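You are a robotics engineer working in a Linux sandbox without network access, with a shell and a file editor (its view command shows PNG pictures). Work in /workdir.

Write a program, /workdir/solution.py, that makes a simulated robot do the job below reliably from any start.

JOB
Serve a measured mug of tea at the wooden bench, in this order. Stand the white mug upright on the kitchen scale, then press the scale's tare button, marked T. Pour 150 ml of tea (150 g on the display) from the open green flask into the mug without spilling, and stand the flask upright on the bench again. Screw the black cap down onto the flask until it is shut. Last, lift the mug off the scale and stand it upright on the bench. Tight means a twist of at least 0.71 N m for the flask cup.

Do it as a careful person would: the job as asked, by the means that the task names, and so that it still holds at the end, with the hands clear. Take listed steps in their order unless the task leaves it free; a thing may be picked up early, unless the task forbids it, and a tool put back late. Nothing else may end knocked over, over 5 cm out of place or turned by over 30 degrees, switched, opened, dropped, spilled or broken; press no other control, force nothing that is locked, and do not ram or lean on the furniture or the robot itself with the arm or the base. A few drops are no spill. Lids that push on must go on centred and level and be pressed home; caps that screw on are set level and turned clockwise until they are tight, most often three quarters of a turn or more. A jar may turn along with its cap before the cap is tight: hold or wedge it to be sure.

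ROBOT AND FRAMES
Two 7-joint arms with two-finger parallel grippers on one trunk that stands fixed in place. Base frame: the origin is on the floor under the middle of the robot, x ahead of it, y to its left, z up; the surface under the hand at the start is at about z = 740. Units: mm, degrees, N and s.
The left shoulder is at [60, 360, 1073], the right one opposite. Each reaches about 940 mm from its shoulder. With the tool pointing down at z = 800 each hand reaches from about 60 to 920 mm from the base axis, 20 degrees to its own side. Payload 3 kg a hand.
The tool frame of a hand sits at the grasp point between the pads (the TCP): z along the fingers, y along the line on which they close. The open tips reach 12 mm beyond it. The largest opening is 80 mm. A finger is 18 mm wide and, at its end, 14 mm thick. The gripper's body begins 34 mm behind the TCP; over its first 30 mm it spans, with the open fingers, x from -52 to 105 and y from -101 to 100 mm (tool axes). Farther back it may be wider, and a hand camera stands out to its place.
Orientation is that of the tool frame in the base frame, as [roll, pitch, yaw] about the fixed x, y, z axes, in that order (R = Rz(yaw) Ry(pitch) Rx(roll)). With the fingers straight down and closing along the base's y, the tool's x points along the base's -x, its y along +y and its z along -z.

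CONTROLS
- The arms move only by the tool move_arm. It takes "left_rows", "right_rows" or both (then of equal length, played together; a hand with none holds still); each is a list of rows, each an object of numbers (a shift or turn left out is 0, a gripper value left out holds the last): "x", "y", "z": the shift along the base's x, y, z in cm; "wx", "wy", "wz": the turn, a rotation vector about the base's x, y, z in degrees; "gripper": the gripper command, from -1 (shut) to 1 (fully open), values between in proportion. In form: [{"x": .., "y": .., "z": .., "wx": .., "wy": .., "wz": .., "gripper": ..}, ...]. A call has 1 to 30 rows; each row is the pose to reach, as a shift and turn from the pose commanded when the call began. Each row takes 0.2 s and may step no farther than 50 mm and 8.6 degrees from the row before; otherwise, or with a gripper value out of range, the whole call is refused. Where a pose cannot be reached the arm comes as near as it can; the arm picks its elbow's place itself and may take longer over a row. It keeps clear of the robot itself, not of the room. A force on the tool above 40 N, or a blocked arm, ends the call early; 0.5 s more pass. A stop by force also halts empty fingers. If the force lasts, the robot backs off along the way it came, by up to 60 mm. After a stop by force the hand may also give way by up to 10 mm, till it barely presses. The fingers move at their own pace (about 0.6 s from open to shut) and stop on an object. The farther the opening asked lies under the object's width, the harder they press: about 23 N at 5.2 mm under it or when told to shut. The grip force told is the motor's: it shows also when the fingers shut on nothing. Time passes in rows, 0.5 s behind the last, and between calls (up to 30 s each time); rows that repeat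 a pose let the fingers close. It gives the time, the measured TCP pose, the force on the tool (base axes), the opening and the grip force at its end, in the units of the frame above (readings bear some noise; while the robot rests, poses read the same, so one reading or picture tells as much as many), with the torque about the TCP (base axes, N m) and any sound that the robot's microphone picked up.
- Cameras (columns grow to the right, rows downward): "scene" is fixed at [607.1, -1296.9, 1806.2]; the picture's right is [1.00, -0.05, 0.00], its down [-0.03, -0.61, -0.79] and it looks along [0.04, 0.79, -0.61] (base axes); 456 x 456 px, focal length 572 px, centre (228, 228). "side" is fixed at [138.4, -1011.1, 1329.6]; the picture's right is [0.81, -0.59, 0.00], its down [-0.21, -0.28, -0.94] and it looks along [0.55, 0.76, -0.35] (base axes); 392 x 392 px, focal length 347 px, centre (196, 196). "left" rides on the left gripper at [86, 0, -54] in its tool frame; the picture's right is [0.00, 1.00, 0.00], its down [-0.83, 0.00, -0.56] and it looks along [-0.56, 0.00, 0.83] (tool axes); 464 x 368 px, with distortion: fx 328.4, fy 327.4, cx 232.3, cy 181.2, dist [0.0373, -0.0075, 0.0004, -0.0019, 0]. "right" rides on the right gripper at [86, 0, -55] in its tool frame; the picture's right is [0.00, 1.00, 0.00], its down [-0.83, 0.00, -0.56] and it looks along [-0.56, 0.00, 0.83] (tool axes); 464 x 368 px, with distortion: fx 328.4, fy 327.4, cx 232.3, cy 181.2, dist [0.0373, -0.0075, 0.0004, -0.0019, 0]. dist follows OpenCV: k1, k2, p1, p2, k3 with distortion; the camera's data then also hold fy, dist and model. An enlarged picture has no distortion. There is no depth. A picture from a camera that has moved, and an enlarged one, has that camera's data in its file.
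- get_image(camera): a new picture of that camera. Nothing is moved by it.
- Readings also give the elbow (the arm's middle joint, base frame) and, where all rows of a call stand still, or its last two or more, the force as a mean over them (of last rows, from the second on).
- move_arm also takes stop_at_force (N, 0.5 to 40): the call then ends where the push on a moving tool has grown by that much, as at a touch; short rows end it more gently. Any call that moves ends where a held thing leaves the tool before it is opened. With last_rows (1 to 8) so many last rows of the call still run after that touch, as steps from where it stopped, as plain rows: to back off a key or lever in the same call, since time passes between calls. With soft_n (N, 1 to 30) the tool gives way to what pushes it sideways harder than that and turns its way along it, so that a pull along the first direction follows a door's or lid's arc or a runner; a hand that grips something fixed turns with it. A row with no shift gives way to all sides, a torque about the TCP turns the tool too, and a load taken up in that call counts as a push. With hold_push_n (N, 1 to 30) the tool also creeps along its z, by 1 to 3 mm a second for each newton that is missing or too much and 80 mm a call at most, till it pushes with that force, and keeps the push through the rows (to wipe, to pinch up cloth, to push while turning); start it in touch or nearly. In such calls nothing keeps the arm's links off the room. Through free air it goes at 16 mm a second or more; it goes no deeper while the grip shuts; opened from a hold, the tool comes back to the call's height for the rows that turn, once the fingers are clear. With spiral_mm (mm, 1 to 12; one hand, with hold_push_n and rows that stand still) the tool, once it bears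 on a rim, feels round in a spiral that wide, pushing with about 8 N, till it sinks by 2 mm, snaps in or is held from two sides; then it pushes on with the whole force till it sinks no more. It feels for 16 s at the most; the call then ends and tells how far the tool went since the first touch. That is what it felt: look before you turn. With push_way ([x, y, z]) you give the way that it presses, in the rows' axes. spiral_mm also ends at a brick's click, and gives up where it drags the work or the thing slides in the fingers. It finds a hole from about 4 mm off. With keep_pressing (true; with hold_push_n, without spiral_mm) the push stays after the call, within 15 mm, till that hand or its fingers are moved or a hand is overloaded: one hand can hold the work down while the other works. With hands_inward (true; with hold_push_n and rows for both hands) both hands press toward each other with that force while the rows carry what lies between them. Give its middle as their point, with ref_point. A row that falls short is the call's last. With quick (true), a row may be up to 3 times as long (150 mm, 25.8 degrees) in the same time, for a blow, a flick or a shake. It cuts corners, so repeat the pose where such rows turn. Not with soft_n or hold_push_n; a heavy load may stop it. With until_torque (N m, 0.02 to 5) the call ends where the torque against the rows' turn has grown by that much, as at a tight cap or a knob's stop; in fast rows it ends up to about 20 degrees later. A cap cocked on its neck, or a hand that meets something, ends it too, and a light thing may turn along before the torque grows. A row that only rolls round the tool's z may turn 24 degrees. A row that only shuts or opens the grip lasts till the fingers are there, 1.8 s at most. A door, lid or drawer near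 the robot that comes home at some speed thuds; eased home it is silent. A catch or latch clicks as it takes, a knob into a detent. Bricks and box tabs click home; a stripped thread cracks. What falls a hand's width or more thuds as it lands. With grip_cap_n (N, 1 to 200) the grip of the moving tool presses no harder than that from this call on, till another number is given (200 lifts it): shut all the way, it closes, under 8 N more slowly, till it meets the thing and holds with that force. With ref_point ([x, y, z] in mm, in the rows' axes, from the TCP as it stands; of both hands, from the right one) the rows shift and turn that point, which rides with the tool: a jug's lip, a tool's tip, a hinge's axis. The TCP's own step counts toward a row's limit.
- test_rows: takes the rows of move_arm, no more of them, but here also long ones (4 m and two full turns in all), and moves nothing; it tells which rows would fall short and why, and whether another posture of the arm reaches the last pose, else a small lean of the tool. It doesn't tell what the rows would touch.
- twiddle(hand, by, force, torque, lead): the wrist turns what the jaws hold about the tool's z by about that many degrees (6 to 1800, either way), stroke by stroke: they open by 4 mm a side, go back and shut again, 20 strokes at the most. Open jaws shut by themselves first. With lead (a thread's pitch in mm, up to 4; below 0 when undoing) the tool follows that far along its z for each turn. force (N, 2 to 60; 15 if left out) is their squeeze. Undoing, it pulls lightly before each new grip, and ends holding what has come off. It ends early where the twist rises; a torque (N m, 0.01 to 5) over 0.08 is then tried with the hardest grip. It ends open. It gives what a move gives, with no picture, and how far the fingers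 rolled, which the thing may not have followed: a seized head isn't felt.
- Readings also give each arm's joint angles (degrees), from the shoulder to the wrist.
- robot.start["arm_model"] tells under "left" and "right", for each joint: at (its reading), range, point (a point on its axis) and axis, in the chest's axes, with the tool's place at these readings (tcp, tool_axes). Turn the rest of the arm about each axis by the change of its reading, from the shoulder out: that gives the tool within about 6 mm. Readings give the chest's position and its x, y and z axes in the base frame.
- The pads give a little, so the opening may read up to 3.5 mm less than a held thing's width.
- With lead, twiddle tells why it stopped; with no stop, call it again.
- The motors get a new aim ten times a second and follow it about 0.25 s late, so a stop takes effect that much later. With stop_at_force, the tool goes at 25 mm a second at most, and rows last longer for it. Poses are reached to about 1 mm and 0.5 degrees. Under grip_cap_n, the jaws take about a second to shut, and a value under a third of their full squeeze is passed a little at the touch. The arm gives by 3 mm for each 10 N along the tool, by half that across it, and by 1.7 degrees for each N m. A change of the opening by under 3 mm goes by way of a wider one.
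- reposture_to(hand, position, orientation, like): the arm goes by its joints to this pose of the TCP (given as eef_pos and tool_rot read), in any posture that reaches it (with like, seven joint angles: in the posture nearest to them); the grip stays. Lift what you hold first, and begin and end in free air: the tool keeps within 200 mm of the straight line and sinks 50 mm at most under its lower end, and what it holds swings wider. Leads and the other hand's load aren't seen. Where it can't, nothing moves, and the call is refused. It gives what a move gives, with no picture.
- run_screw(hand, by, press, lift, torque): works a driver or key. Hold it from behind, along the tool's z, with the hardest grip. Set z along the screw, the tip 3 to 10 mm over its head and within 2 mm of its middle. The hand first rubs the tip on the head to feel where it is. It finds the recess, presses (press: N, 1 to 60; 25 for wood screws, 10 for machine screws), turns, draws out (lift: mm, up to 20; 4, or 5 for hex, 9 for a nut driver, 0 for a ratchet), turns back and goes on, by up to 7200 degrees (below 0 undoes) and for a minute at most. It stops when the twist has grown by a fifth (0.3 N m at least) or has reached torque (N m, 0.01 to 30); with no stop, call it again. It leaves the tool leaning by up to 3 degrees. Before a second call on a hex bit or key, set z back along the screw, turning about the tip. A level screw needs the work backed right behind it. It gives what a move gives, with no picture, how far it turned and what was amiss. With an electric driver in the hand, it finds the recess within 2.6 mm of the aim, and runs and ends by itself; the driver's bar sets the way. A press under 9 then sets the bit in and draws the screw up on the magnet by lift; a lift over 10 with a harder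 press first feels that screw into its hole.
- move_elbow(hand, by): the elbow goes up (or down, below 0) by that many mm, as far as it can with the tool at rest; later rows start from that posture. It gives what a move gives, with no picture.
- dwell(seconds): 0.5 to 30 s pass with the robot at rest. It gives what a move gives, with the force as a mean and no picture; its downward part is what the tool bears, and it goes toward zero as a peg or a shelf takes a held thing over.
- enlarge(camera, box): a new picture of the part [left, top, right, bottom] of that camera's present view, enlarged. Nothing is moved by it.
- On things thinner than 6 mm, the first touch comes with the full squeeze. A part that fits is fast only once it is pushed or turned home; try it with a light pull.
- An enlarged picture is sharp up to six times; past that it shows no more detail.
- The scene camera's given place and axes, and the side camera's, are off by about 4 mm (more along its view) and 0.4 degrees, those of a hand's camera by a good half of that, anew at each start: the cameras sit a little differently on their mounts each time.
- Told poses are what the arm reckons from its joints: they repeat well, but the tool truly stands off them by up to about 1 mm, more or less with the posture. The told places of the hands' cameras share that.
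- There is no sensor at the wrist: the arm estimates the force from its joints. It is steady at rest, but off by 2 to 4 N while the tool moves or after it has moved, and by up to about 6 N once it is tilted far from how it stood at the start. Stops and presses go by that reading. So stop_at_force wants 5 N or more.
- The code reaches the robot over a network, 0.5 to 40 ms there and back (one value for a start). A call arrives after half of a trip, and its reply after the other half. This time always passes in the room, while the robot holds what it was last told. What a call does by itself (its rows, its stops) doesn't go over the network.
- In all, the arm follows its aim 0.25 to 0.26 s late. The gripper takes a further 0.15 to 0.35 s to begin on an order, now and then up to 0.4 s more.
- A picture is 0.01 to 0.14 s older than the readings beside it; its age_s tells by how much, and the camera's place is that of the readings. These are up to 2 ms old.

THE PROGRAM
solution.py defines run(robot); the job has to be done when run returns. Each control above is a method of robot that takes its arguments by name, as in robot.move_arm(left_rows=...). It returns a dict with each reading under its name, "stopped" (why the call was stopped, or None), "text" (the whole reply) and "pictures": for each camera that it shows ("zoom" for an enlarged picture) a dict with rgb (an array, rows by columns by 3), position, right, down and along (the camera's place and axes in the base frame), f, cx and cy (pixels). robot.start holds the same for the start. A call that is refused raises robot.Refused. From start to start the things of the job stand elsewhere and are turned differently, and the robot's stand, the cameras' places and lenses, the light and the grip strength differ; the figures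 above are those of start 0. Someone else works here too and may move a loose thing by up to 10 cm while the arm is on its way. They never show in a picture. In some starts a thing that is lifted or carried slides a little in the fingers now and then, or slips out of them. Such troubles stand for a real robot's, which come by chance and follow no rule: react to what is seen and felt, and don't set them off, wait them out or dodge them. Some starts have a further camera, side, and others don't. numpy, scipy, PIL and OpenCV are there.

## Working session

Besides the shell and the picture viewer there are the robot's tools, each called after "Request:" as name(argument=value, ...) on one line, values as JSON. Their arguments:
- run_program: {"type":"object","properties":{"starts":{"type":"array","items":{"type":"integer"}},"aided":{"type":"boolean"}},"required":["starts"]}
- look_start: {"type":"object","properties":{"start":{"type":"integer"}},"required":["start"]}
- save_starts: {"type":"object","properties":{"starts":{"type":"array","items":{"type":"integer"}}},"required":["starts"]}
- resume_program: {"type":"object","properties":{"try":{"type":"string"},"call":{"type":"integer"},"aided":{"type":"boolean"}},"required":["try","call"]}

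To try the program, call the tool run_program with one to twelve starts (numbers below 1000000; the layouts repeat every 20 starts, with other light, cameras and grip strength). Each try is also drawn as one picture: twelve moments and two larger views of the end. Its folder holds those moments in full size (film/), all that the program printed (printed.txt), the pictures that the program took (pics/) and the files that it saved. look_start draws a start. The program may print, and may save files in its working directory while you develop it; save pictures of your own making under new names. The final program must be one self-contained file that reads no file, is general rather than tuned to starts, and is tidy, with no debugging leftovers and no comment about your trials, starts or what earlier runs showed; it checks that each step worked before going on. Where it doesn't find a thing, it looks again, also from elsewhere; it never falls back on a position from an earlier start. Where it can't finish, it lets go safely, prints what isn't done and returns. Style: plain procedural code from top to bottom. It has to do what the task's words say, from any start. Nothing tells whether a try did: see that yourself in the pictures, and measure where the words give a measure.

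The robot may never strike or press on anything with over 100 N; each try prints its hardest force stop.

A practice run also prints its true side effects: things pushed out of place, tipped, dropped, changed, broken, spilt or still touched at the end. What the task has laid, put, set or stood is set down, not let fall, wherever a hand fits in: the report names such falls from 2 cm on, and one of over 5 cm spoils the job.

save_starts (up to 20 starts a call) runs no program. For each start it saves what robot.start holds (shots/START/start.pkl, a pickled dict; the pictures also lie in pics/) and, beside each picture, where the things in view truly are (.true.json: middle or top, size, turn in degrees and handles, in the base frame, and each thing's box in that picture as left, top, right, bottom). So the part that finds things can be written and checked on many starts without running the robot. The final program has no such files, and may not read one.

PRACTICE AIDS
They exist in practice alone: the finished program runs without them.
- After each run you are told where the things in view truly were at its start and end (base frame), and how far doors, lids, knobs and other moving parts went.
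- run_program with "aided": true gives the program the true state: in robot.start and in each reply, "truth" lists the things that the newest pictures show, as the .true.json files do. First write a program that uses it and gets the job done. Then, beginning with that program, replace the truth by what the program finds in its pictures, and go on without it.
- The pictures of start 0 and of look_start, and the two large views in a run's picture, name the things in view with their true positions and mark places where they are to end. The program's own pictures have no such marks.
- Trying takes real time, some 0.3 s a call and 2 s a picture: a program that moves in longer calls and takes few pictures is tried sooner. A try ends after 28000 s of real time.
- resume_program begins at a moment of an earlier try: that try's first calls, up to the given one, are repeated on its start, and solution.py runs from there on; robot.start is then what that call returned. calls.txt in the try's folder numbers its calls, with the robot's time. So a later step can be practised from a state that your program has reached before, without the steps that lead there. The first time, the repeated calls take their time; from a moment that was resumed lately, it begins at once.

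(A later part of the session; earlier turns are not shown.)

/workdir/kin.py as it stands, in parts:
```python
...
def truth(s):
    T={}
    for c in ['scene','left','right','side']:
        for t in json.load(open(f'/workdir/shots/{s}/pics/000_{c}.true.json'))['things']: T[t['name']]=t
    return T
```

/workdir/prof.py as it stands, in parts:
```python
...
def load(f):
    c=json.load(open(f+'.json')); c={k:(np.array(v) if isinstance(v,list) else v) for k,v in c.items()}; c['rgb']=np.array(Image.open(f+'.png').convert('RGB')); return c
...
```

```bash
cd /workdir; cat vis0.py; echo -----; cat c1.py; echo -----; cat ocr0.py; echo ----; cat digits.txt; echo ----; cat kin.py; echo ----; tail -30 lib1.py; cat prof.py mont.py pr.sh
```

```text
import numpy as np, cv2
from scipy.spatial.transform import Rotation as Rot
def project(pic, P):
    d = np.asarray(P, float) - pic['position']
    z = np.maximum(d @ pic['along'], 1.0)
    x, y = d @ pic['right'] / z, d @ pic['down'] / z
    if 'dist' in pic:
        k1, k2, p1, p2 = pic['dist'][:4]
        r = np.minimum(x * x + y * y, 2.0)
        g = 1 + k1 * r + k2 * r * r
        x, y = x * g + 2 * p1 * x * y + p2 * (r + 2 * x * x), y * g + p1 * (r + 2 * y * y) + 2 * p2 * x * y
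    return np.stack([pic['cx'] + pic['f'] * x, pic['cy'] + pic.get('fy', pic['f']) * y], -1) - 0.5
def sample(im, uv):
    q = np.clip(uv, -9, 999).astype(np.float32).reshape(len(uv), -1, 2)
    out = cv2.remap(im, q[..., 0], q[..., 1], cv2.INTER_LINEAR, borderMode=cv2.BORDER_CONSTANT, borderValue=(np.nan,)*4)
    return out.reshape(uv.shape[:-1] + im.shape[2:])
def tone(pic):
    return cv2.GaussianBlur(pic['rgb'].astype(np.float32), (0, 0), 0.7)
def outline(pic, foot, profile, n=160):
    a = np.radians(np.arange(0, 360, 4))
    P = np.vstack([np.c_[r * np.cos(a), r * np.sin(a), np.full(len(a), h)] for r, h in profile]) + foot
    uv = project(pic, P)
    k = cv2.convexHull(uv.astype(np.float32), returnPoints=False).ravel()
    k = np.r_[k, k[0]]
    s = np.r_[0, np.cumsum(np.linalg.norm(np.diff(uv[k], axis=0), axis=1))]
    at = lambda t: np.stack([np.interp(t, s, P[k, i], period=s[-1]) for i in range(3)], -1)
    t = np.linspace(0, s[-1], n, endpoint=False)
    d = project(pic, at(t + 0.5)) - project(pic, at(t - 0.5))
    return at(t), np.c_[d[:, 1], -d[:, 0]] / np.linalg.norm(d, axis=1)[:, None]
def snap(pic, P, N, ways, reach, bright=False, grow=False):
    im = tone(pic); t = np.arange(-reach, reach + 0.1, 0.5)
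    uv = project(pic, P)
    line = uv[:, None] + N[:, None] * t[:, None]
    step = sample(im, line + N[:, None]) - sample(im, line - N[:, None])
    g = np.maximum(step.mean(-1), 0) if bright else np.linalg.norm(step, axis=-1)
    seen = np.isfinite(g).all(1); g = np.nan_to_num(g)
    k = np.clip(g.argmax(1), 1, len(t) - 2); i = np.arange(len(P))
    a, b, c = g[i, k - 1], g[i, k], g[i, k + 1]
    off = t[k] + 0.25 * np.clip((a - c) / np.minimum(a - 2 * b + c, -1e-3), -2, 2)
    J = np.stack([((project(pic, P + w) - uv) * N).sum(1) for w in ways]+([np.ones(len(P))] if grow else []), 1)
    w0 = seen * np.clip((b - 6) / 15, 0, 1); w = w0
    for scale in (reach, reach / 2, 1.5, 1.0, 0.7, 0.7):
        x = np.linalg.solve(J.T @ (J * w[:, None]) + 1e-3 * np.eye(J.shape[1]), J.T @ (w * off))
        res = off - J @ x
        w = w0 / (1 + (res / scale) ** 2) ** 2
    return x, (w0 * (np.abs(res) < 1.2)).sum() / max(seen.sum(), 1), res, w0
def sweep(pic, P, N, shifts, bright=False):
    im = tone(pic)
    uv = project(pic, P[None] + shifts[:, None])
    step = sample(im, uv + 1.5*N) - sample(im, uv - 1.5*N)
    g = np.maximum(step.mean(-1), 0) if bright else np.linalg.norm(step, axis=-1)
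    return shifts[np.sqrt(np.nan_to_num(g)).sum(1).argmax()]
def grid(*axes): return np.stack(np.meshgrid(*axes, indexing='ij'), -1).reshape(-1, len(axes)).astype(float)
-----
from vis0 import *; import pickle, sys
from PIL import Image
np.set_printoptions(precision=2,suppress=True,linewidth=200)
def toolpic(pic,S,h):
    p=np.array(S[h+'_eef_pos']); R=Rot.from_euler('xyz',S[h+'_tool_rot'],degrees=True).as_matrix()
    c=dict(pic); c['position']=R.T@(pic['position']-p)
    for k in('right','down','along'): c[k]=R.T@pic[k]
    return c
SEG=np.array([[[9,48,-4],[9,48,9]],[[7,47,-6],[-6,47,-6]]],float)
def fingers(c,SEG):
    P=[];N=[]
    for s in(1,-1):
        for a,b in SEG*[1,s,1]:
            P.append(np.linspace(a,b,20)); d=project(c,b)-project(c,a); n=np.array([d[1],-d[0]])/np.linalg.norm(d)
            N.append(np.tile(n*np.sign(n[0])*s,(20,1)))
    P=np.vstack(P);N=np.vstack(N); r=np.arange(-7,7.1,1)
    sh=sweep(c,P,N,grid(r,r,r),True)
    for reach in(4,2.5):
        x,q,res,w=snap(c,P+sh,N,np.eye(3),reach,True); sh=sh+x
    return sh,q,res,P+sh
if __name__=='__main__':
    out=[];RES=[];ims=[]
    for s in range(20):
        S=pickle.load(open(f'shots/{s}/start.pkl','rb'))
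        for h in('left','right'):
            c=toolpic(S['pictures'][h],S,h); sh,q,res,P=fingers(c,SEG); out.append(np.r_[sh,q]); RES.append(res)
            if s<4:
                im=cv2.resize(c['rgb'],None,fx=2,fy=2)
                for p in project(c,P): cv2.circle(im,(int(p[0]*2+1),int(p[1]*2+1)),1,(255,0,0),-1)
                ims.append(im[520:])
    out=np.array(out); print(out.reshape(-1,8)); print(out.mean(0),out.std(0)); print(np.median(RES,0).reshape(4,20)[:,::3]); print(np.std(RES,0).reshape(4,20)[:,::3])
    Image.fromarray(np.vstack(ims[:4])).save('pics/m.png')
-----
from vis0 import *
def glyphs(pic, lcd, yaw=0.0):
    c, s = np.cos(np.radians(yaw)), np.sin(np.radians(yaw))
    g = grid(np.arange(20, -20, -0.25), np.arange(38, -38, -0.25), [0]) @ np.array([[c, s, 0], [-s, c, 0], [0, 0, 1]])
    im = np.nan_to_num(sample(tone(pic), project(pic, lcd + g.reshape(160, 304, 3))))
    green = cv2.blur(im[..., 1] - (im[..., 0] + im[..., 2]) / 2, (244, 98))
    _, _, _, (x, y) = cv2.minMaxLoc(green[49:-49, 122:-122])
    im = im[y + 3:y + 94, x + 6:x + 238].mean(2)
    paper = cv2.blur(cv2.morphologyEx(im, cv2.MORPH_CLOSE, np.ones((25, 25))), (15, 15))
    ink = 1 - im / np.maximum(paper, 1)
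    ink = np.clip(ink / max(np.percentile(ink, 97), 0.1), 0, 1)
    n, lab, st, _ = cv2.connectedComponentsWithStats((ink > 0.55).astype(np.uint8))
    out = []
    for x, y, w, h, area in sorted(st[1:].tolist()):
        if area > 80:
            out.append((x, y, w, h, cv2.resize(ink[y:y + h, x:x + w], (6, 9), interpolation=cv2.INTER_AREA)))
    return out, ink
if __name__=='__main__':
    from prof import load
    lab={47:'0',50:'0',73:'2',75:'4',78:'45',81:'55',83:'93',85:'110',88:'169',90:'180',92:'223',95:'239',98:'287'}
    T={}
    for k,t in lab.items():
        G,ink=glyphs(load(f'runs/006_start0/pics/{k:03d}_zoom'),np.array([694,-2,758.5]))
        print(t,[g[:4] for g in G])
        for ch,g in zip(t+'g',G): T.setdefault(ch,[]).append(g[4])
    M={ch:np.round(np.mean(v,0)*9) for ch,v in sorted(T.items())}
    for ch,v in M.items(): print(f"    '{ch}': '"+' '.join(''.join(str(int(a)) for a in r) for r in v)+"',")
    A=np.array([v.ravel()/9 for v in M.values()])
    print(np.round(np.sqrt(((A[:,None]-A[None])**2).mean(2)),2))
    print([round(float(np.sqrt(((g-M[ch]/9)**2).mean())),2) for ch,v in T.items() for g in v])
----
    '0': '168861 594494 770077 860068 860068 860068 770077 495494 158851',
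    '1': '148710 678810 417810 007810 007810 007810 007810 227822 888888',
    '2': '168861 694496 440078 000286 002882 038720 287100 794333 888888',
    '3': '168861 684596 330087 002484 008961 001387 430068 784487 278872',
    '4': '001870 006980 028680 064580 371580 741581 898998 222682 000481',
    '5': '588884 682221 670100 787861 785596 110078 320078 783496 278861',
    '6': '048861 395495 671011 864651 886596 870078 780068 495386 158862',
    '7': '899988 333387 000482 001860 005820 018600 039400 059200 068100',
    '8': '168861 683395 770186 484483 278871 771187 860078 782286 268862',
    '9': '168851 684495 870077 870078 695598 167568 120077 684594 178850',
    'g': '278657 682288 860068 860058 871078 497678 034258 462176 168762',
----
import numpy as np, pickle, json
from scipy.spatial.transform import Rotation as Rot
S0=pickle.load(open('/workdir/shots/0/start.pkl','rb'))
def rodr(a,t):
    K=np.array([[0,-a[2],a[1]],[a[2],0,-a[0]],[-a[1],a[0],0]])
    return np.eye(3)+np.sin(t)*K+(1-np.cos(t))*K@K
class Arm:
    def __init__(s,h,S=S0):
        m=S['arm_model'][h]; c=np.array(S['chest position'])
        s.at=np.array(m['at']); s.rng=np.array(m['range']); s.P=np.array(m['point'])+c
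        s.A=np.array(m['axis']); s.A/=np.linalg.norm(s.A,axis=1)[:,None]
        s.tcp=np.array(m['tcp'])+c; s.R=np.array(m['tool_axes']).T
    def fk(s,q):
        R=np.eye(3); t=np.zeros(3); P=[];A=[]
        for i in range(7):
            P.append(R@s.P[i]+t); A.append(R@s.A[i])
            r=rodr(s.A[i],np.radians(q[i]-s.at[i]))
            t=t+R@(s.P[i]-r@s.P[i]); R=R@r
        return R@s.tcp+t,R@s.R,np.array(P),np.array(A)
    def ik(s,p,R,q,it=60,center=0.0):
        q=np.array(q,float)
        for k in range(it):
            pp,RR,P,A=s.fk(q)
            e=np.r_[(p-pp)/300,Rot.from_matrix(R@RR.T).as_rotvec()]
            if np.linalg.norm(e)<1e-3 and (center==0 or k>15): return q,True
            J=np.vstack([np.cross(A,pp-P).T/300,A.T])
            Ji=J.T@np.linalg.inv(J@J.T+1e-3*np.eye(6))
            dq=Ji@e
            if center and k<it-10:
                u=(q-s.rng.mean(1))/(np.diff(s.rng)[:,0]/2)
                dq+=(np.eye(7)-Ji@J)@(-center*u**5)
            dq*=min(1,0.4/np.abs(dq).max())
            q=np.clip(q+np.degrees(dq),s.rng[:,0],s.rng[:,1])
        return q,np.linalg.norm(e)<5e-3
    def margin(s,q): return np.minimum(q-s.rng[:,0],s.rng[:,1]-q).min()
def side(yaw,up=1):
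    z=np.array([np.cos(np.radians(yaw)),np.sin(np.radians(yaw)),0]); x=np.array([0,0,up*1.0])
    return np.c_[x,np.cross(z,x),z]
def truth(s):
    T={}
    for c in ['scene','left','right','side']:
        for t in json.load(open(f'/workdir/shots/{s}/pics/000_{c}.true.json'))['things']: T[t['name']]=t
    return T
----
    green = cv2.blur(im[..., 1] - (im[..., 0] + im[..., 2]) / 2, (244, 98))
    _, _, _, (x, y) = cv2.minMaxLoc(green[49:-49, 122:-122])
    im = im[y + 3:y + 94, x + 6:x + 238].mean(2)
    paper = cv2.blur(cv2.morphologyEx(im, cv2.MORPH_CLOSE, np.ones((25, 25))), (15, 15))
    ink = 1 - im / np.maximum(paper, 1)
    ink = np.clip(ink / max(np.percentile(ink, 97), 0.1), 0, 1)
    n, lab, st, _ = cv2.connectedComponentsWithStats((ink > 0.55).astype(np.uint8))
    out = []
    for x, y, w, h, area in sorted(st[1:].tolist()):
        if area > 80:
            out.append((x, y, w, h, cv2.resize(ink[y:y + h, x:x + w], (6, 9), interpolation=cv2.INTER_AREA)))
    return out, ink
DIG={
    '0': '168861 594494 770077 860068 860068 860068 770077 495494 158851',
    '1': '148710 678810 417810 007810 007810 007810 007810 227822 888888',
    '2': '168861 694496 440078 000286 002882 038720 287100 794333 888888',
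    '3': '168861 684596 330087 002484 008961 001387 430068 784487 278872',
    '4': '001870 006980 028680 064580 371580 741581 898998 222682 000481',
    '5': '588884 682221 670100 787861 785596 110078 320078 783496 278861',
    '6': '048861 395495 671011 864651 886596 870078 780068 495386 158862',
    '7': '899988 333387 000482 001860 005820 018600 039400 059200 068100',
    '8': '168861 683395 770186 484483 278871 771187 860078 782286 268862',
    '9': '168851 684495 870077 870078 695598 167568 120077 684594 178850',
    'g': '278657 682288 860068 860058 871078 497678 034258 462176 168762',
}
def read(robot,box,lcd):
    pic=robot.enlarge(camera='right',box=box)['pictures']['zoom']
    G,_=glyphs(pic,lcd); s=''
    for g in G: s+=min(DIG,key=lambda k:((np.array([int(c) for c in DIG[k].replace(' ','')])/9-g[4].ravel())**2).sum())
    return s
import numpy as np, json, cv2
from PIL import Image
def load(f):
    c=json.load(open(f+'.json')); c={k:(np.array(v) if isinstance(v,list) else v) for k,v in c.items()}; c['rgb']=np.array(Image.open(f+'.png').convert('RGB')); return c
def proj(c,P):
    d=P-c['position']; z=d@c['along']; x=d@c['right']/z; y=d@c['down']/z
    if 'dist' in c:
        k1,k2,p1,p2,k3=c['dist']; r=x*x+y*y; g=1+k1*r+k2*r*r
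        x,y=x*g+2*p1*x*y+p2*(r+2*x*x),y*g+p1*(r+2*y*y)+2*p2*x*y
    return np.stack([c['cx']+c['f']*x,c['cy']+c.get('fy',c['f'])*y],-1)
def ortho(c,xy,W=60,H=280,s=4):
    v=np.r_[xy-c['position'][:2],0]; v/=np.linalg.norm(v); u=np.array([v[1],-v[0],0])
    a,b=np.meshgrid(np.arange(-W*s,W*s+1)/s,H-np.arange(0,(H+20)*s)/s)
    P=np.r_[xy,740]+a[...,None]*u+b[...,None]*np.array([0,0,1.])
    p=(proj(c,P)-0.5).astype(np.float32)
    im=cv2.remap(c['rgb'],p[...,0],p[...,1],cv2.INTER_CUBIC)
    im=(255*(im/255.)**0.6).astype(np.uint8)
    for h in range(0,H,10):
        cv2.line(im,(0,(H-h)*s),(12,(H-h)*s),(255,255,0)); cv2.putText(im,str(h),(14,(H-h)*s+4),0,0.35,(255,255,0))
    return im
if __name__=='__main__':
    P='runs/002_start0/pics/'
    f=ortho(load(P+'011_zoom'),np.array([779,238.]))
    cp=ortho(load(P+'013_zoom'),np.array([620,300.]),H=100)
    m=ortho(load(P+'012_zoom'),np.array([518,-269.]),H=130)
    g=f.astype(float); 
    for h in range(0,262,6):
        row=g[(280-h)*4]; ok=np.nonzero(row[:,1]-row[:,0]>4)[0]; ok=ok[ok>45]
        if len(ok): print('flask',h,(ok[-1]-ok[0]+1)/4,(ok[-1]+ok[0])/8-60)
    g=cp.astype(float)
    for h in range(0,72,4):
        row=cv2.blur(g,(3,3))[(100-h)*4]; ok=np.nonzero(row[:,0]-row[:,2]<12)[0]; ok=ok[ok>45]
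        if len(ok): print('cap',h,(ok[-1]-ok[0]+1)/4,(ok[-1]+ok[0])/8-60)
    g=m.astype(float)
    for h in range(0,100,8):
        row=cv2.blur(g,(3,3))[(130-h)*4]; ok=np.nonzero(row[:,0]-row[:,2]<14)[0]; ok=ok[ok>45]
        if len(ok): print('mug',h,(ok[-1]-ok[0]+1)/4,(ok[-1]+ok[0])/8-60)
    R=np.zeros((1200,962,3),np.uint8); R[:,:481]=f; R[:480,481:]=cp; R[600:1200,481:]=m
    Image.fromarray(R).save('pics/m.png')
import sys
from PIL import Image, ImageDraw
out=sys.argv[1]; cols=int(sys.argv[2]); sc=float(sys.argv[3]); fs=sys.argv[4:]
ims=[Image.open(f).convert('RGB') for f in fs]
ims=[i.resize((int(i.width*sc),int(i.height*sc)),Image.LANCZOS) for i in ims]
w=max(i.width for i in ims);h=max(i.height for i in ims)
M=Image.new('RGB',(w*cols,h*((len(ims)+cols-1)//cols)))
for k,i in enumerate(ims):
    ImageDraw.Draw(i).text((2,2),fs[k][-22:],fill=(255,255,0)); M.paste(i,((k%cols)*w,(k//cols)*h))
M.save(out)
D=${1:-$(ls -d runs/* | tail -1)}; grep -v "joints allow" $D/printed.txt | sed 's/ r \[[^]]*\]//; s/stopped in row.*/STOP/; s/{.foot_top_z.://' | cut -c1-170
```

```bash
cd /workdir; cat solution.py | sed -n '150,400p'; ls runs; ls runs/008_start0 runs/008_start0/film; cat summ.py; python summ.py 2>/dev/null | head -70
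```

```text
def run(robot):
    r=note(robot.start); h='left'
    def rep(tag,pic=True):
        t=[]
        for k in range(3):
            r=note(robot.dwell(seconds=0.5)); t.append([r['left_torque'][2],r['right_torque'][2]])
        s=''
        if pic:
            T=truth(robot.get_image(camera='scene')); s=[T[n]['yaw'] for n in('flask cup','vacuum flask')]
        print(tag,np.round(np.array(t).T,2).tolist(),'yaw',ST['left_tool_rot'][2],s)
    rep('open'); grip(robot,h,-1); rep('shut')
    for k in range(12):
        r=note(robot.move_arm(left_rows=[{'wz':-0.75},{'wz':-1.5}] if k<8 else [{'wz':-3},{'wz':-6}])); 
        if 'heard' in r: print(r['heard'])
        rep(k)
    grip(robot,h,1); rep('open')
002_start0
003_start0
004_start3
005_start0
006_start0
007_start0
008_start0
009_start0
runs/008_start0:
calls.txt
film
film.png
pics
printed.txt
solution.py

runs/008_start0/film:
00_59s.png
01_70s.png
02_80s.png
03_91s.png
04_102s.png
05_114s.png
06_129s.png
07_143s.png
08_158s.png
09_163s.png
10_189s.png
11_190s.png
import pickle, json, numpy as np
for s in range(20):
    d=pickle.load(open(f'shots/{s}/start.pkl','rb'))
    T={}
    for c in d['pictures']:
        for t in json.load(open(f'shots/{s}/pics/000_{c}.true.json'))['things']:
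            T[t['name']]=t
    print('==',s, list(d['pictures']), 'L',d['left_eef_pos'],d['left_tool_rot'],'R',d['right_eef_pos'],d['right_tool_rot'], 'chest', d['chest position'], d['chest axes'][0])
    print('   scene', d['pictures']['scene']['position'], d['pictures']['scene']['f'], d['pictures']['scene']['rgb'].shape, d['pictures']['left']['f'], d['pictures']['left']['rgb'].shape)
    for n,t in T.items():
        print('   ',n, t.get('centre',t.get('top')), t.get('size'), t.get('yaw'), t.get('handles',''))
== 0 ['scene', 'right', 'left', 'side'] L [487.9, 270.1, 1154.2] [180.0, 0.0, -180.0] R [543.2, -212.0, 1224.4] [180.0, 0.0, -180.0] chest [-0.2, 0.1, 1073.2] [1.0, 0.0, 0.0]
   scene [  607.1 -1296.9  1806.2] 572.0 (456, 456, 3) 328.4 (368, 464, 3)
    mug [518.0, -269.0, 787.0] [116.0, 78.0, 95.0] -147.0 [[473.0, -298.0, 795.0]]
    kitchen scale pan [798.0, -2.0, 758.0] [146.0, 140.0] -90.0 
    kitchen scale tare button [694.0, -57.0, 759.0] None None [[694.0, -57.0, 761.0]]
    vacuum flask [779.0, 238.0, 866.0] [76.0, 76.0, 253.0] 141.0 
    side bench [740.0, 0.0, 740.0] [1160.0, 560.0] 90.0 
    flask cup [620.0, 300.0, 773.0] [74.0, 72.0, 66.0] 90.0 
== 1 ['scene', 'right', 'left', 'side'] L [614.0, 292.9, 1194.8] [-180.0, 0.0, -180.0] R [610.5, -216.7, 1168.4] [180.0, 0.1, 179.8] chest [0.1, 0.1, 1073.0] [1.0, 0.0004, 0.0]
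   scene [ 280.3 -831.  1640.2] 402.1 (456, 456, 3) 328.4 (368, 464, 3)
    mug [697.0, -223.0, 787.0] [116.0, 78.0, 95.0] 100.0 [[688.0, -170.0, 795.0]]
    kitchen scale pan [913.0, -50.0, 758.0] [146.0, 140.0] -90.0 
    kitchen scale tare button [809.0, -105.0, 759.0] None None [[809.0, -105.0, 761.0]]
    vacuum flask [688.0, 105.0, 866.0] [76.0, 76.0, 253.0] 50.0 
    side bench [790.0, 0.0, 740.0] [1160.0, 560.0] 90.0 
    flask cup [670.0, 300.0, 773.0] [74.0, 72.0, 66.0] 90.0 
== 2 ['scene', 'right', 'left', 'side'] L [498.1, 194.6, 1165.8] [-180.0, 0.0, -179.9] R [475.5, -202.0, 1184.8] [-179.9, 0.0, 180.0] chest [-0.1, 0.1, 1072.9] [1.0, 0.0004, 0.0]
   scene [ 866.5 -767.6 1910.3] 354.7 (456, 456, 3) 328.4 (368, 464, 3)
    mug [634.0, -425.0, 787.0] [116.0, 78.0, 95.0] -111.0 [[615.0, -475.0, 795.0]]
    kitchen scale pan [607.0, -100.0, 758.0] [146.0, 140.0] -90.0 
    kitchen scale tare button [503.0, -155.0, 759.0] None None [[503.0, -155.0, 761.0]]
    vacuum flask [563.0, 118.0, 866.0] [76.0, 76.0, 253.0] 141.0 
    side bench [740.0, -50.0, 740.0] [1160.0, 560.0] 90.0 
    flask cup [620.0, 250.0, 773.0] [74.0, 72.0, 66.0] 90.0 
== 3 ['scene', 'right', 'left', 'side'] L [496.9, 189.6, 1169.0] [180.0, 0.0, -180.0] R [571.7, -285.6, 1162.1] [180.0, 0.1, 179.9] chest [0.1, 0.0, 1073.1] [1.0, 0.0, 0.0]
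   scene [ 948.1 -802.7 1848.9] 371.6 (456, 456, 3) 328.4 (368, 464, 3)
    mug [793.0, -385.0, 787.0] [116.0, 78.0, 95.0] -132.0 [[757.0, -425.0, 795.0]]
    kitchen scale pan [904.0, -100.0, 758.0] [146.0, 140.0] -90.0 
    kitchen scale tare button [800.0, -155.0, 759.0] None None [[800.0, -155.0, 761.0]]
    vacuum flask [689.0, -26.0, 866.0] [76.0, 76.0, 253.0] -163.0 
    side bench [790.0, -50.0, 740.0] [1160.0, 560.0] 90.0 
    flask cup [670.0, 250.0, 773.0] [74.0, 72.0, 66.0] 90.0 
== 4 ['scene', 'right', 'left', 'side'] L [633.4, 260.9, 1165.1] [180.0, 0.0, 180.0] R [638.1, -194.3, 1138.3] [180.0, 0.1, -179.9] chest [0.2, 0.2, 1072.9] [1.0, 0.0004, 0.0]
   scene [ 501.4 -918.  1672.7] 440.0 (456, 456, 3) 328.4 (368, 464, 3)
    mug [632.0, -248.0, 787.0] [116.0, 78.0, 95.0] -167.0 [[579.0, -259.0, 795.0]]
    kitchen scale pan [848.0, -104.0, 758.0] [146.0, 140.0] -90.0 
    kitchen scale tare button [744.0, -159.0, 759.0] None None [[744.0, -159.0, 761.0]]
    vacuum flask [910.0, 166.0, 866.0] [76.0, 76.0, 253.0] -107.0 
    side bench [790.0, 0.0, 740.0] [1160.0, 560.0] 90.0 
    flask cup [670.0, 300.0, 773.0] [74.0, 72.0, 66.0] 90.0 
    kitchen scale [830.0, -104.0, 749.0] [170.0, 220.0, 18.0] -90.0 
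== 5 ['scene', 'right', 'left', 'side'] L [524.9, 221.6, 1189.2] [-179.8, 0.0, -179.8] R [587.2, -227.2, 1137.3] [-180.0, 0.0, 180.0] chest [0.1, -0.0, 1072.9] [1.0, 0.0004, 0.0]
   scene [  109.9 -1266.2  1768.4] 578.4 (456, 456, 3) 328.4 (368, 464, 3)
    mug [535.0, -341.0, 787.0] [116.0, 78.0, 95.0] 52.0 [[568.0, -298.0, 795.0]]
    kitchen scale pan [798.0, -165.0, 758.0] [146.0, 140.0] -90.0 
    kitchen scale tare button [694.0, -220.0, 759.0] None None [[694.0, -220.0, 761.0]]
    vacuum flask [507.0, 217.0, 866.0] [76.0, 76.0, 253.0] 15.0 
    side bench [740.0, -50.0, 740.0] [1160.0, 560.0] 90.0 
    flask cup [620.0, 250.0, 773.0] [74.0, 72.0, 66.0] 90.0 
    kitchen scale [780.0, -165.0, 749.0] [170.0, 220.0, 18.0] -90.0 
== 6 ['scene', 'right', 'left', 'side'] L [535.8, 109.3, 1145.6] [-180.0, 0.1, -180.0] R [585.1, -268.3, 1151.6] [180.0, 0.0, 180.0] chest [0.0, -0.2, 1073.1] [1.0, 0.0, 0.0]
   scene [ -273.7 -1559.3  1944.5] 626.4 (456, 456, 3) 328.4 (368, 464, 3)
    mug [514.0, -222.0, 787.0] [116.0, 78.0, 95.0] -127.0 [[482.0, -265.0, 795.0]]
    kitchen scale pan [739.0, -150.0, 758.0] [146.0, 140.0] -90.0 
    kitchen scale tare button [635.0, -205.0, 759.0] None None [[635.0, -205.0, 761.0]]
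    vacuum flask [688.0, 50.0, 866.0] [76.0, 76.0, 253.0] -159.0 
    side bench [540.0, -100.0, 740.0] [1160.0, 560.0] 90.0 
    flask cup [420.0, 200.0, 773.0] [74.0, 72.0, 66.0] 90.0 
    kitchen scale [721.0, -150.0, 749.0] [170.0, 220.0, 18.0] -90.0 
== 7 ['scene', 'right', 'left', 'side'] L [489.6, 238.8, 1158.5] [-180.0, 0.0, 180.0] R [521.4, -233.8, 1172.9] [-180.0, 0.1, -179.9] chest [0.0, 0.0, 1072.9] [1.0, 0.0004, 0.0]
   scene [ 731.3  767.2 1929.7] 432.4 (456, 456, 3) 328.4 (368, 464, 3)
    mug [513.0, -250.0, 787.0] [116.0, 78.0, 95.0] 135.0 [[476.0, -212.0, 795.0]]
    kitchen scale pan [667.0, 0.0, 758.0] [146.0, 140.0] -90.0 
    kitchen scale tare button [563.0, -55.0, 759.0] None None [[563.0, -55.0, 761.0]]
    vacuum flask [574.0, 157.0, 866.0] [76.0, 76.0, 253.0] -19.0 
    side bench [740.0, 50.0, 740.0] [1160.0, 560.0] 90.0 
    flask cup [620.0, 350.0, 773.0] [74.0, 72.0, 66.0] 90.0 
== 8 ['scene', 'right', 'left', 'side'] L [603.6, 164.4, 1189.6] [-180.0, 0.0, -179.9] R [590.6, -303.9, 1143.5] [180.0, 0.0, -179.9] chest [0.1, 0.3, 1072.9] [1.0, 0.0004, 0.0]
   scene [  380.2 -1542.7  2065.3] 626.4 (456, 456, 3) 328.4 (368, 464, 3)
    mug [636.0, -486.0, 787.0] [116.0, 78.0, 95.0] -74.0 [[650.0, -538.0, 795.0]]
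```

View /workdir/start0/pics/000_scene.png

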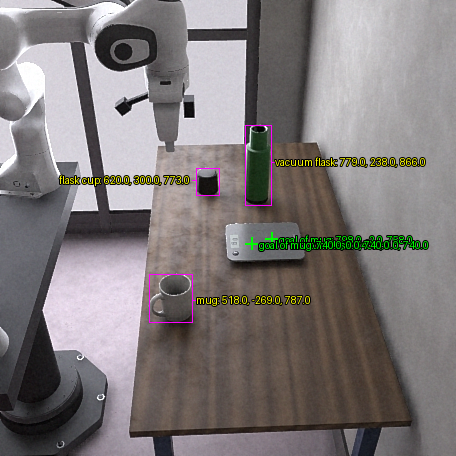

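```bash
cd /workdir; for r in 005 006 007 008; do echo "=== $r"; awk '/^def run/{f=1} f' runs/${r}_start0/solution.py; done
```

```text
=== 005
def run(robot):
    r=note(robot.start); T=truth(r); pan=np.array(T['kitchen scale pan']['top'])
    h='right'; a,y=axis(r); R=lean(0,25); g=a+37*u(90)-2*u(0)+823*Z
    r=go(robot,h,g+[0,0,90],R,grip=-0.1)
    r=settle(robot,h,g-40*R[:,2],R); show(h,'pre')
    r=go(robot,h,g,R,step=5,stop_at_force=8)
    r=grip(robot,h,-1); show(h,'shut'); tr(r,'mug')
    r=go(robot,h,g+45*Z,R,step=15); tr(r,'mug');  robot.get_image(camera=h)
    m=np.r_[pan[:2],0]; R=lean(25,25); g=m+37*u(115)-2*u(25)+841*Z
    r=go(robot,h,g+27*Z,R,step=25); show(h,'over'); tr(r,'mug')
    r=go(robot,h,g-5*Z,R,step=4,stop_at_force=6); show(h,'down'); tr(r,'mug')
    r=grip(robot,h,-0.1); tr(r,'mug'); m,y=axis(r)
    r=go(robot,h,pose(h)[0]-70*R[:,2],R,step=15); robot.get_image(camera=h)
    b=np.array(T['kitchen scale tare button']['handles'][0]); R=lean(25,10)
    r=go(robot,h,b+[-15,-5,130],R,grip=-1); robot.get_image(camera=h)
    r=settle(robot,h,b-25*R[:,2],R)
    r=go(robot,h,b-6*R[:,2],R,step=2,stop_at_force=6); show(h,'press'); extra(r)
    r=go(robot,h,b+[-15,-5,130],R,grip=1); robot.get_image(camera=h)
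    r=go(robot,h,m+[-60,-290,900],lean(100,18)); show(h,'watch'); robot.get_image(camera=h)
    h='left'; f=np.array(T['vacuum flask']['centre']); R=side(-55); g=np.r_[f[:2],740+125]-5*R[:,2]
    r=go(robot,h,g-120*R[:,2]+150*Z,R)
    r=settle(robot,h,g-70*R[:,2],R)
    r=go(robot,h,g,R,step=5,stop_at_force=8)
    r=grip(robot,h,-1); show(h,'shut')
    r=go(robot,h,g+130*Z,R,step=15)
    p,R=pour_pose(m,0)
    r=go(robot,h,np.r_[p[:2],g[2]+130],R,step=20)
    r=go(robot,h,p,R,step=20); show(h,'0'); robot.get_image(camera='right')
    for th in [10,20,30,40]:
        p,R=pour_pose(m,th); r=go(robot,h,p,R,step=15,turn=4); show(h,str(th)); tr(r,'vacuum flask')
    for th in range(44,76,2):
        p,R=pour_pose(m,th); r=go(robot,h,p,R,step=15,turn=1); show(h,str(th)); extra(r)
        r=note(robot.dwell(seconds=1)); tr(r,'vacuum flask','mug','kitchen scale')
        pic=robot.get_image(camera='right')['pictures']['right']
    robot.get_image(camera='scene'); robot.get_image(camera='side')
=== 006
def run(robot):
    r=note(robot.start); r=note(robot.dwell(seconds=0.5)); T=truth(robot.get_image(camera='scene')); m,y=axis({'truth':list(T.values())})
    D=np.array([694,-2,758.])
    h='right'; p,R=view(D,45,52,380); r=go(robot,h,p,R); show(h,'watch'); pic=robot.get_image(camera=h)['pictures'][h]
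    c=px(pic,D); box=[int(c[0]-60),int(c[1]-48),int(c[0]+60),int(c[1]+48)]
    h='left'; f=np.array([779,238,0.]); R=side(28); g=np.r_[f[:2],740+135]-5*R[:,2]
    p=g-120*R[:,2]+190*Z
    r=note(robot.reposture_to(hand=h,position=[float(v) for v in p],orientation=eul(R),like=[30,25,-5,125,-135,75,0])); show(h,'flip'); extra(r)
    r=settle(robot,h,g-70*R[:,2],R); show(h,'pre')
    r=go(robot,h,g,R,step=5,stop_at_force=8)
    r=grip(robot,h,-1); show(h,'shut')
    r=go(robot,h,g+50*Z,R,step=15)
    p,R=pour_pose(m,0,18)
    r=go(robot,h,p,R,step=20,turn=3); show(h,'0'); robot.get_image(camera='right')
    for th in [15,30,45,60,66]:
        p,R=pour_pose(m,th,18); r=go(robot,h,p,R,step=15,turn=4); show(h,str(th)); tr(r,'vacuum flask')
    for th in range(70,91,2):
        p,R=pour_pose(m,th,18); r=go(robot,h,p,R,step=15,turn=1); show(h,str(th)); extra(r)
        robot.enlarge(camera='right',box=box)
        r=note(robot.dwell(seconds=2))
        robot.enlarge(camera='right',box=box)
        if th in(76,82,88): robot.get_image(camera='right')
    robot.get_image(camera='scene'); robot.get_image(camera='side'); robot.get_image(camera='left')
=== 007
def run(robot):
    r=note(robot.start); rr=robot.get_image(camera='right'); m,y=axis(rr); pic=rr['pictures']['right']
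    D=np.array([694,-2,758.5]); c=px(pic,D); box=[int(c[0]-60),int(c[1]-48),int(c[0]+60),int(c[1]+48)]
    h='left'
    def tilt(): return round(np.degrees(np.arccos(pose(h)[1][2,0])),2)
    def watch(n):
        for k in range(n):
            print((ST['clock'],tilt(),read(robot,box,D)),end=' ',flush=True); note(robot.move_arm(left_rows=[{}]))
        print()
    for th,n,turn in [(78,1,1),(82,12,1),(78,4,5),(83,9,2),(79,4,5),(84.5,5,2),(80,4,5),(85,5,2),(78,4,8)]:
        p,R=pour_pose(m,th,18); r=go(robot,h,p,R,step=15,turn=turn); print('th',th); watch(n)
    for th in (60,45,30,15,0):
        p,R=pour_pose(m,th,18); r=go(robot,h,p,R,step=15,turn=4)
    print(read(robot,box,D))
    r=go(robot,'right',[450,-300,1100],lean(0,0)); show('right')
    S=np.array([590,40,0.]); R=side(10); g=S+875*Z-5*R[:,2]
    r=go(robot,h,g+35*Z,R,step=20,turn=3); show(h,'over')
    r=go(robot,h,g-5*Z,R,step=4,stop_at_force=6); show(h,'down'); tr(r,'vacuum flask')
    r=grip(robot,h,1); tr(r,'vacuum flask')
    r=go(robot,h,pose(h)[0]-70*R[:,2],R,step=10); tr(r,'vacuum flask')
    r=go(robot,h,[520,200,1080],R); show(h,'up')
    r=note(robot.reposture_to(hand=h,position=[560,300,1080],orientation=eul(lean(0,0)),like=[5,0,5,110,0,70,10])); show(h,'flip')
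    h='right'; f=np.r_[truth(r)['vacuum flask']['centre'][:2],0]; R=side(0); g=f+825*Z-5*R[:,2]
    r=note(robot.reposture_to(hand=h,position=[float(v) for v in g-110*R[:,2]+150*Z],orientation=eul(R),like=[63,14,-35,126,-111,63,-35])); show(h,'flip')
    r=settle(robot,h,g-70*R[:,2],R); show(h,'pre'); robot.get_image(camera=h)
    r=go(robot,h,g,R,step=5,stop_at_force=8)
    r=grip(robot,h,-1); show(h,'shut'); tr(r,'vacuum flask')
    h='left'; c=np.array([620,300,0.]); R=lean(0,0); g=c+788*Z
    r=settle(robot,h,g+60*Z,R); robot.get_image(camera=h)
    r=go(robot,h,g,R,step=5,stop_at_force=8)
    r=grip(robot,h,-1); show(h,'shut'); tr(r,'flask cup')
    r=go(robot,h,g+295*Z,R); tr(r,'flask cup'); robot.get_image(camera=h)
    r=settle(robot,h,f+(993+48+12)*Z,R); show(h,'over'); tr(r,'flask cup','vacuum flask'); robot.get_image(camera=h); robot.get_image(camera='scene')
    r=go(robot,h,f+(993+48-70)*Z,R,step=4,stop_at_force=7); show(h,'seat'); extra(r); tr(r,'flask cup','vacuum flask')
    robot.get_image(camera=h); robot.get_image(camera='right'); robot.get_image(camera='scene')
=== 008
def run(robot):
    r=note(robot.start); h='left'
    def rep(r,tag):
        show(h,tag); print('   R',ST['right_wrist_force'],ST['right_torque']); extra(r); tr(robot.get_image(camera='scene'),'flask cup','vacuum flask')
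    r=note(robot.move_arm(left_rows=[{}]*8,hold_push_n=10)); rep(r,'push')
    for k in range(3):
        r=note(robot.move_arm(left_rows=[{'wz':8*(i+1)} for i in range(8)],hold_push_n=8)) if k==0 else note(robot.move_arm(left_rows=[{'wz':-8*(i+1)} for i in range(10)],hold_push_n=8,until_torque=0.9)); rep(r,'turn')
    r=note(robot.twiddle(hand=h,by=720,force=23,torque=0.9,lead=3)); rep(r,'twiddle')
    print(r['text'][-400:])
    robot.enlarge(camera='side',box=[60,80,200,220])
```

```bash
cd /workdir; python - <<'E'
from kin import *
for s in range(20):
    T=truth(s); d=pickle.load(open(f'shots/{s}/start.pkl','rb'))
    c=lambda n:[int(v) for v in T[n]['centre'][:2]] if n in T else None
    print(s,'bench',c('side bench'),'pan',c('kitchen scale pan'),'mug',c('mug'),T['mug']['yaw'],'flask',c('vacuum flask'),'cap',c('flask cup'),'side' in d['pictures'],[int(v) for v in d['left_eef_pos']],[int(v) for v in d['right_eef_pos']], [k for k in T if k not in ('side bench','kitchen scale pan','mug','vacuum flask','flask cup','kitchen scale','kitchen scale tare button')])
E
python mont.py pics/m.png 5 0.7 $(for s in $(seq 0 19); do echo shots/$s/pics/000_scene.png; done)
```

```text
Traceback (most recent call last):
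  File "<stdin>", line 5, in <module>
  File "<stdin>", line 4, in <lambda>
KeyError: 'centre'
```

View /workdir/pics/m.png

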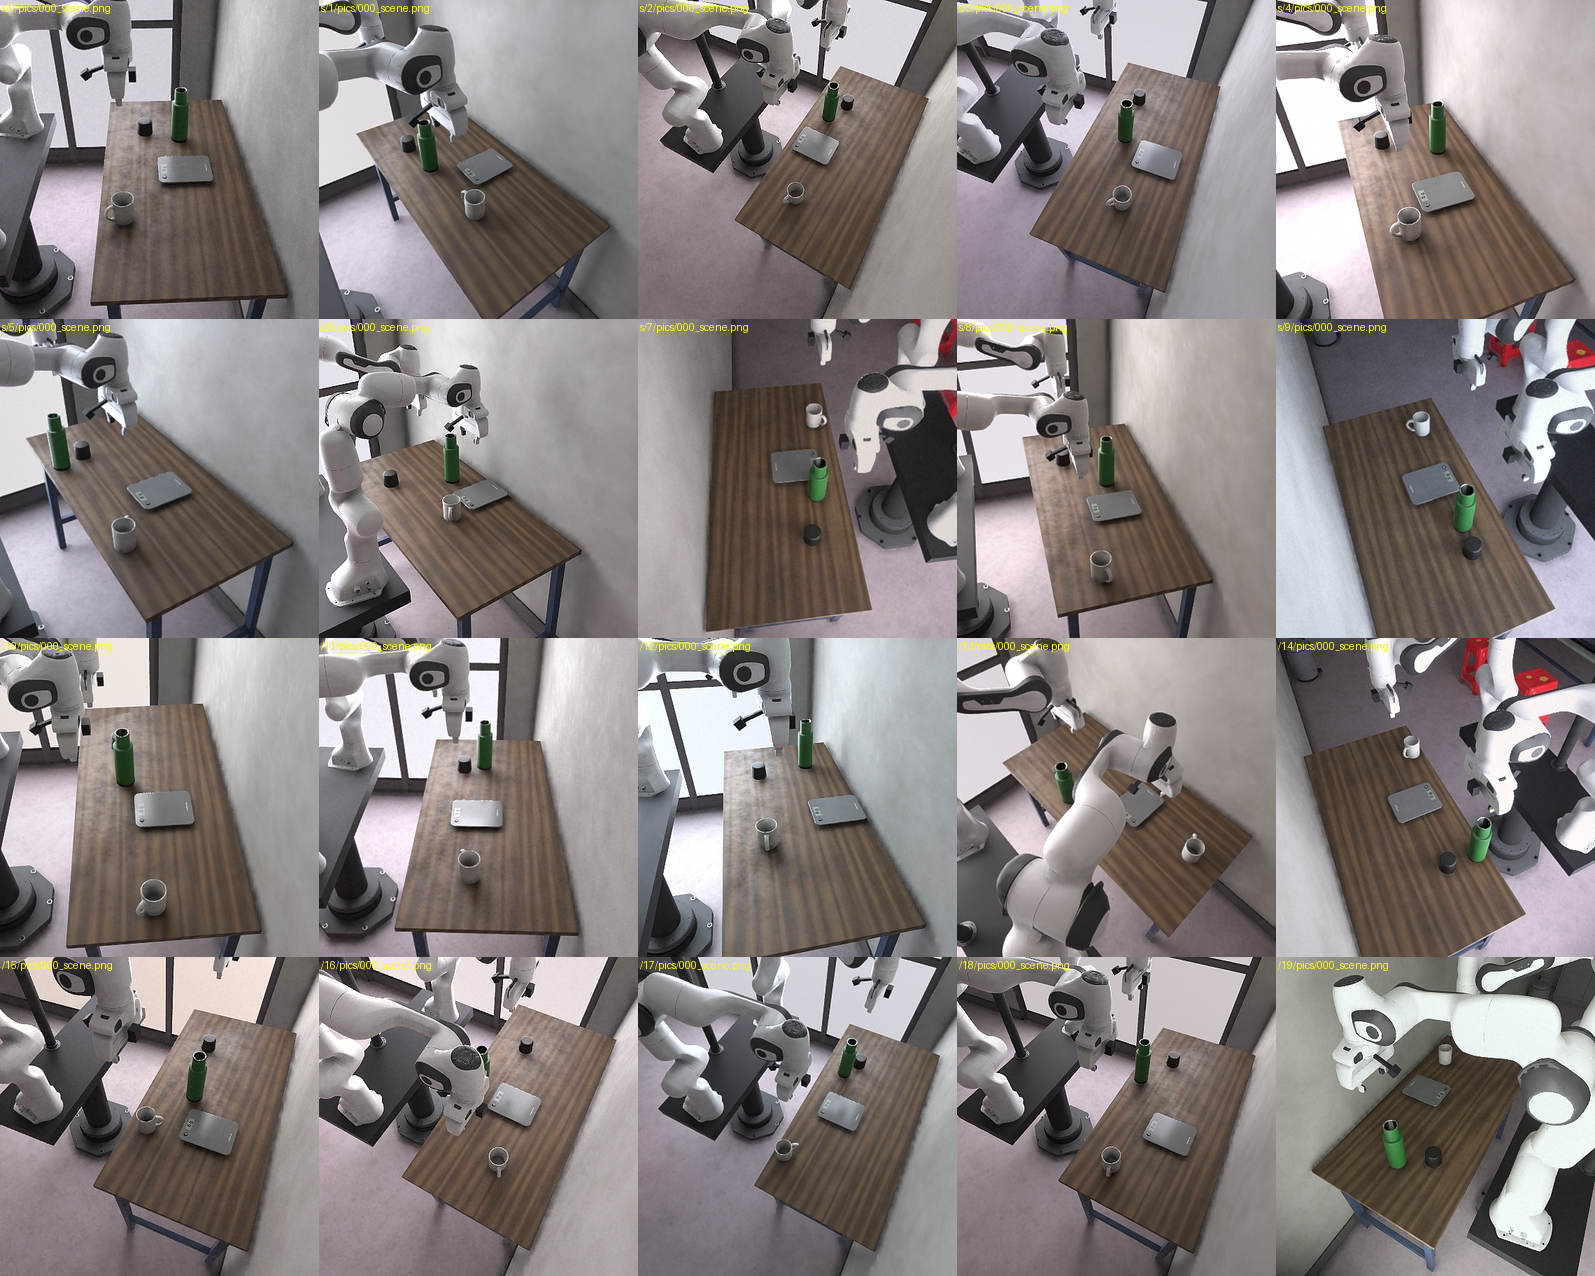

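```bash
cd /workdir; cat > lay.py <<'E'
from kin import *
def layout(s):
    T=truth(s)
    c=lambda n:np.array(T[n].get('centre',T[n].get('top'))[:2]) if n in T else None
    y=T['mug']['yaw']
    return dict(bench=c('side bench'),pan=c('kitchen scale pan'),mug=c('mug')-19*np.array([np.cos(np.radians(y)),np.sin(np.radians(y))]),handle=y,flask=c('vacuum flask'),cap=c('flask cup') if 'flask cup' in T else c('side bench')+[-120,300])
if __name__=='__main__':
  for s in range(20):
    d=pickle.load(open(f'shots/{s}/start.pkl','rb')); L=layout(s)
    print(s,{k:(np.round(v).astype(int).tolist()) for k,v in L.items()},'side' in d['pictures'],[int(v) for v in d['left_eef_pos']],[int(v) for v in d['right_eef_pos']])
E
python lay.py; python - <<'E'
import pickle
d=pickle.load(open('/workdir/shots/0/start.pkl','rb'))
print(d['arm_model']); print(d.keys()); print({k:v for k,v in d['pictures']['left'].items() if k!='rgb'})
E
python mont.py pics/m.png 4 0.8 $(for s in 0 1 2 6 7 12 13 19; do echo shots/$s/pics/000_left.png shots/$s/pics/000_right.png; done)
```

```text
0 {'bench': [740, 0], 'pan': [798, -2], 'mug': [534, -259], 'handle': -147, 'flask': [779, 238], 'cap': [620, 300]} True [487, 270, 1154] [543, -212, 1224]
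1 {'bench': [790, 0], 'pan': [913, -50], 'mug': [700, -242], 'handle': 100, 'flask': [688, 105], 'cap': [670, 300]} True [614, 292, 1194] [610, -216, 1168]
2 {'bench': [740, -50], 'pan': [607, -100], 'mug': [641, -407], 'handle': -111, 'flask': [563, 118], 'cap': [620, 250]} True [498, 194, 1165] [475, -202, 1184]
3 {'bench': [790, -50], 'pan': [904, -100], 'mug': [806, -371], 'handle': -132, 'flask': [689, -26], 'cap': [670, 250]} True [496, 189, 1169] [571, -285, 1162]
4 {'bench': [790, 0], 'pan': [848, -104], 'mug': [651, -244], 'handle': -167, 'flask': [910, 166], 'cap': [670, 300]} True [633, 260, 1165] [638, -194, 1138]
5 {'bench': [740, -50], 'pan': [798, -165], 'mug': [523, -356], 'handle': 52, 'flask': [507, 217], 'cap': [620, 250]} True [524, 221, 1189] [587, -227, 1137]
6 {'bench': [540, -100], 'pan': [739, -150], 'mug': [525, -207], 'handle': -127, 'flask': [688, 50], 'cap': [420, 200]} True [535, 109, 1145] [585, -268, 1151]
7 {'bench': [740, 50], 'pan': [667, 0], 'mug': [526, -263], 'handle': 135, 'flask': [574, 157], 'cap': [620, 350]} True [489, 238, 1158] [521, -233, 1172]
8 {'bench': [740, 0], 'pan': [798, -107], 'mug': [631, -468], 'handle': -74, 'flask': [794, 78], 'cap': [620, 300]} True [603, 164, 1189] [590, -303, 1143]
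9 {'bench': [790, -50], 'pan': [722, -100], 'mug': [625, -425], 'handle': -9, 'flask': [656, 134], 'cap': [670, 250]} True [531, 196, 1145] [501, -224, 1157]
10 {'bench': [740, 50], 'pan': [798, -42], 'mug': [714, -437], 'handle': -136, 'flask': [639, 132], 'cap': [620, 350]} True [536, 177, 1127] [510, -172, 1200]
11 {'bench': [740, 0], 'pan': [712, -50], 'mug': [676, -383], 'handle': 116, 'flask': [722, 329], 'cap': [620, 300]} True [511, 263, 1183] [631, -183, 1230]
12 {'bench': [690, 50], 'pan': [891, 0], 'mug': [561, -129], 'handle': -96, 'flask': [821, 400], 'cap': [570, 350]} True [499, 366, 1170] [605, -196, 1197]
13 {'bench': [690, 50], 'pan': [748, -59], 'mug': [709, -403], 'handle': 34, 'flask': [513, 207], 'cap': [570, 350]} True [560, 185, 1222] [620, -190, 1157]
14 {'bench': [740, -50], 'pan': [636, -100], 'mug': [497, -412], 'handle': 33, 'flask': [489, 259], 'cap': [620, 250]} True [523, 265, 1180] [629, -280, 1169]
15 {'bench': [740, 0], 'pan': [798, -206], 'mug': [523, -279], 'handle': 16, 'flask': [658, -41], 'cap': [620, 300]} True [640, 230, 1201] [504, -339, 1232]
16 {'bench': [690, 50], 'pan': [686, 0], 'mug': [727, -299], 'handle': -61, 'flask': [466, 37], 'cap': [570, 350]} True [545, 176, 1173] [613, -315, 1127]
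17 {'bench': [790, 0], 'pan': [720, -50], 'mug': [543, -400], 'handle': 47, 'flask': [615, 201], 'cap': [670, 300]} True [659, 212, 1231] [539, -259, 1149]
18 {'bench': [790, 50], 'pan': [848, -118], 'mug': [659, -382], 'handle': -73, 'flask': [558, 151], 'cap': [670, 350]} True [488, 168, 1216] [536, -217, 1173]
19 {'bench': [540, 0], 'pan': [686, -50], 'mug': [710, -333], 'handle': -68, 'flask': [545, 385], 'cap': [420, 300]} True [583, 379, 1190] [548, -197, 1124]
{'left': {'at': [4.0, -22.19, 6.81, 129.39, 2.69, 72.63, 9.53], 'range': [[-164.0, 164.0], [-99.0, 99.0], [-164.0, 164.0], [6.0, 174.0], [-164.0, 164.0], [-33.0, 179.0], [-209.0, 119.0]], 'point': [[60.0, 360.0, 0.0], [60.0, 360.0, 0.0], [-59.1, 368.3, 292.6], [15.9, 353.3, 323.5], [401.0, 284.8, 287.9], [401.0, 284.8, 287.9], [487.9, 270.2, 181.0]], 'axis': [[0.0, 0.0, -1.0], [0.0698, 0.9976, 0.0], [0.3768, -0.0264, -0.9259], [0.1789, 0.9828, 0.0448], [-0.9415, 0.1578, 0.2977], [0.1653, 0.9862, 0.0], [-0.0008, 0.0001, 1.0]], 'slides': [False, False, False, False, False, False, False], 'tcp': [488.0, 270.2, 81.0], 'tool_axes': [[-1.0, -0.0003, -0.0008], [-0.0003, 1.0, -0.0001], [0.0008, -0.0001, -1.0]]}, 'right': {'at': [11.29, -10.11, 5.19, 107.35, 0.91, 82.72, 16.28], 'range': [[-164.0, 164.0], [-99.0, 99.0], [-164.0, 164.0], [6.0, 174.0], [-164.0, 164.0], [-33.0, 179.0], [-209.0, 119.0]], 'point': [[60.0, -360.0, 0.0], [60.0, -360.0, 0.0], [5.6, -370.9, 311.1], [83.5, -347.7, 325.5], [458.7, -236.6, 358.6], [458.7, -236.6, 358.6], [543.2, -212.0, 251.6]], 'axis': [[0.0, 0.0, 1.0], [-0.1959, 0.9806, 0.0], [-0.1721, -0.0344, 0.9845], [-0.2825, 0.9591, -0.0159], [0.9521, 0.2783, -0.1268], [-0.2806, 0.9598, -0.0002], [-0.0001, -0.0002, -1.0]], 'slides': [False, False, False, False, False, False, False], 'tcp':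 [543.2, -212.0, 151.6], 'tool_axes': [[-1.0, -0.0002, 0.0001], [-0.0002, 1.0, -0.0002], [-0.0001, -0.0002, -1.0]]}}
dict_keys(['stopped', 'text', 'clock', 'left_eef_pos', 'left_tool_rot', 'left_wrist_force', 'left_torque', 'left_grip_width', 'left_finger_force', 'left_joint angles', 'left_elbow', 'right_eef_pos', 'right_tool_rot', 'right_wrist_force', 'right_torque', 'right_grip_width', 'right_finger_force', 'right_joint angles', 'right_elbow', 'chest position', 'chest axes', 'pictures', 'arm_model'])
{'position': array([ 402.5,  270.6, 1208.3]), 'right': array([-3.e-04,  1.e+00,  3.e-04]), 'down': array([8.261e-01, 1.000e-04, 5.634e-01]), 'along': array([ 5.634e-01,  4.000e-04, -8.262e-01]), 'f': 328.4, 'cx': 232.3, 'cy': 181.2, 'fy': 327.4, 'dist': array([ 0.0373, -0.0075,  0.0004, -0.0019,  0.    ]), 'model': 'radial', 'age_s': 0.019}
```

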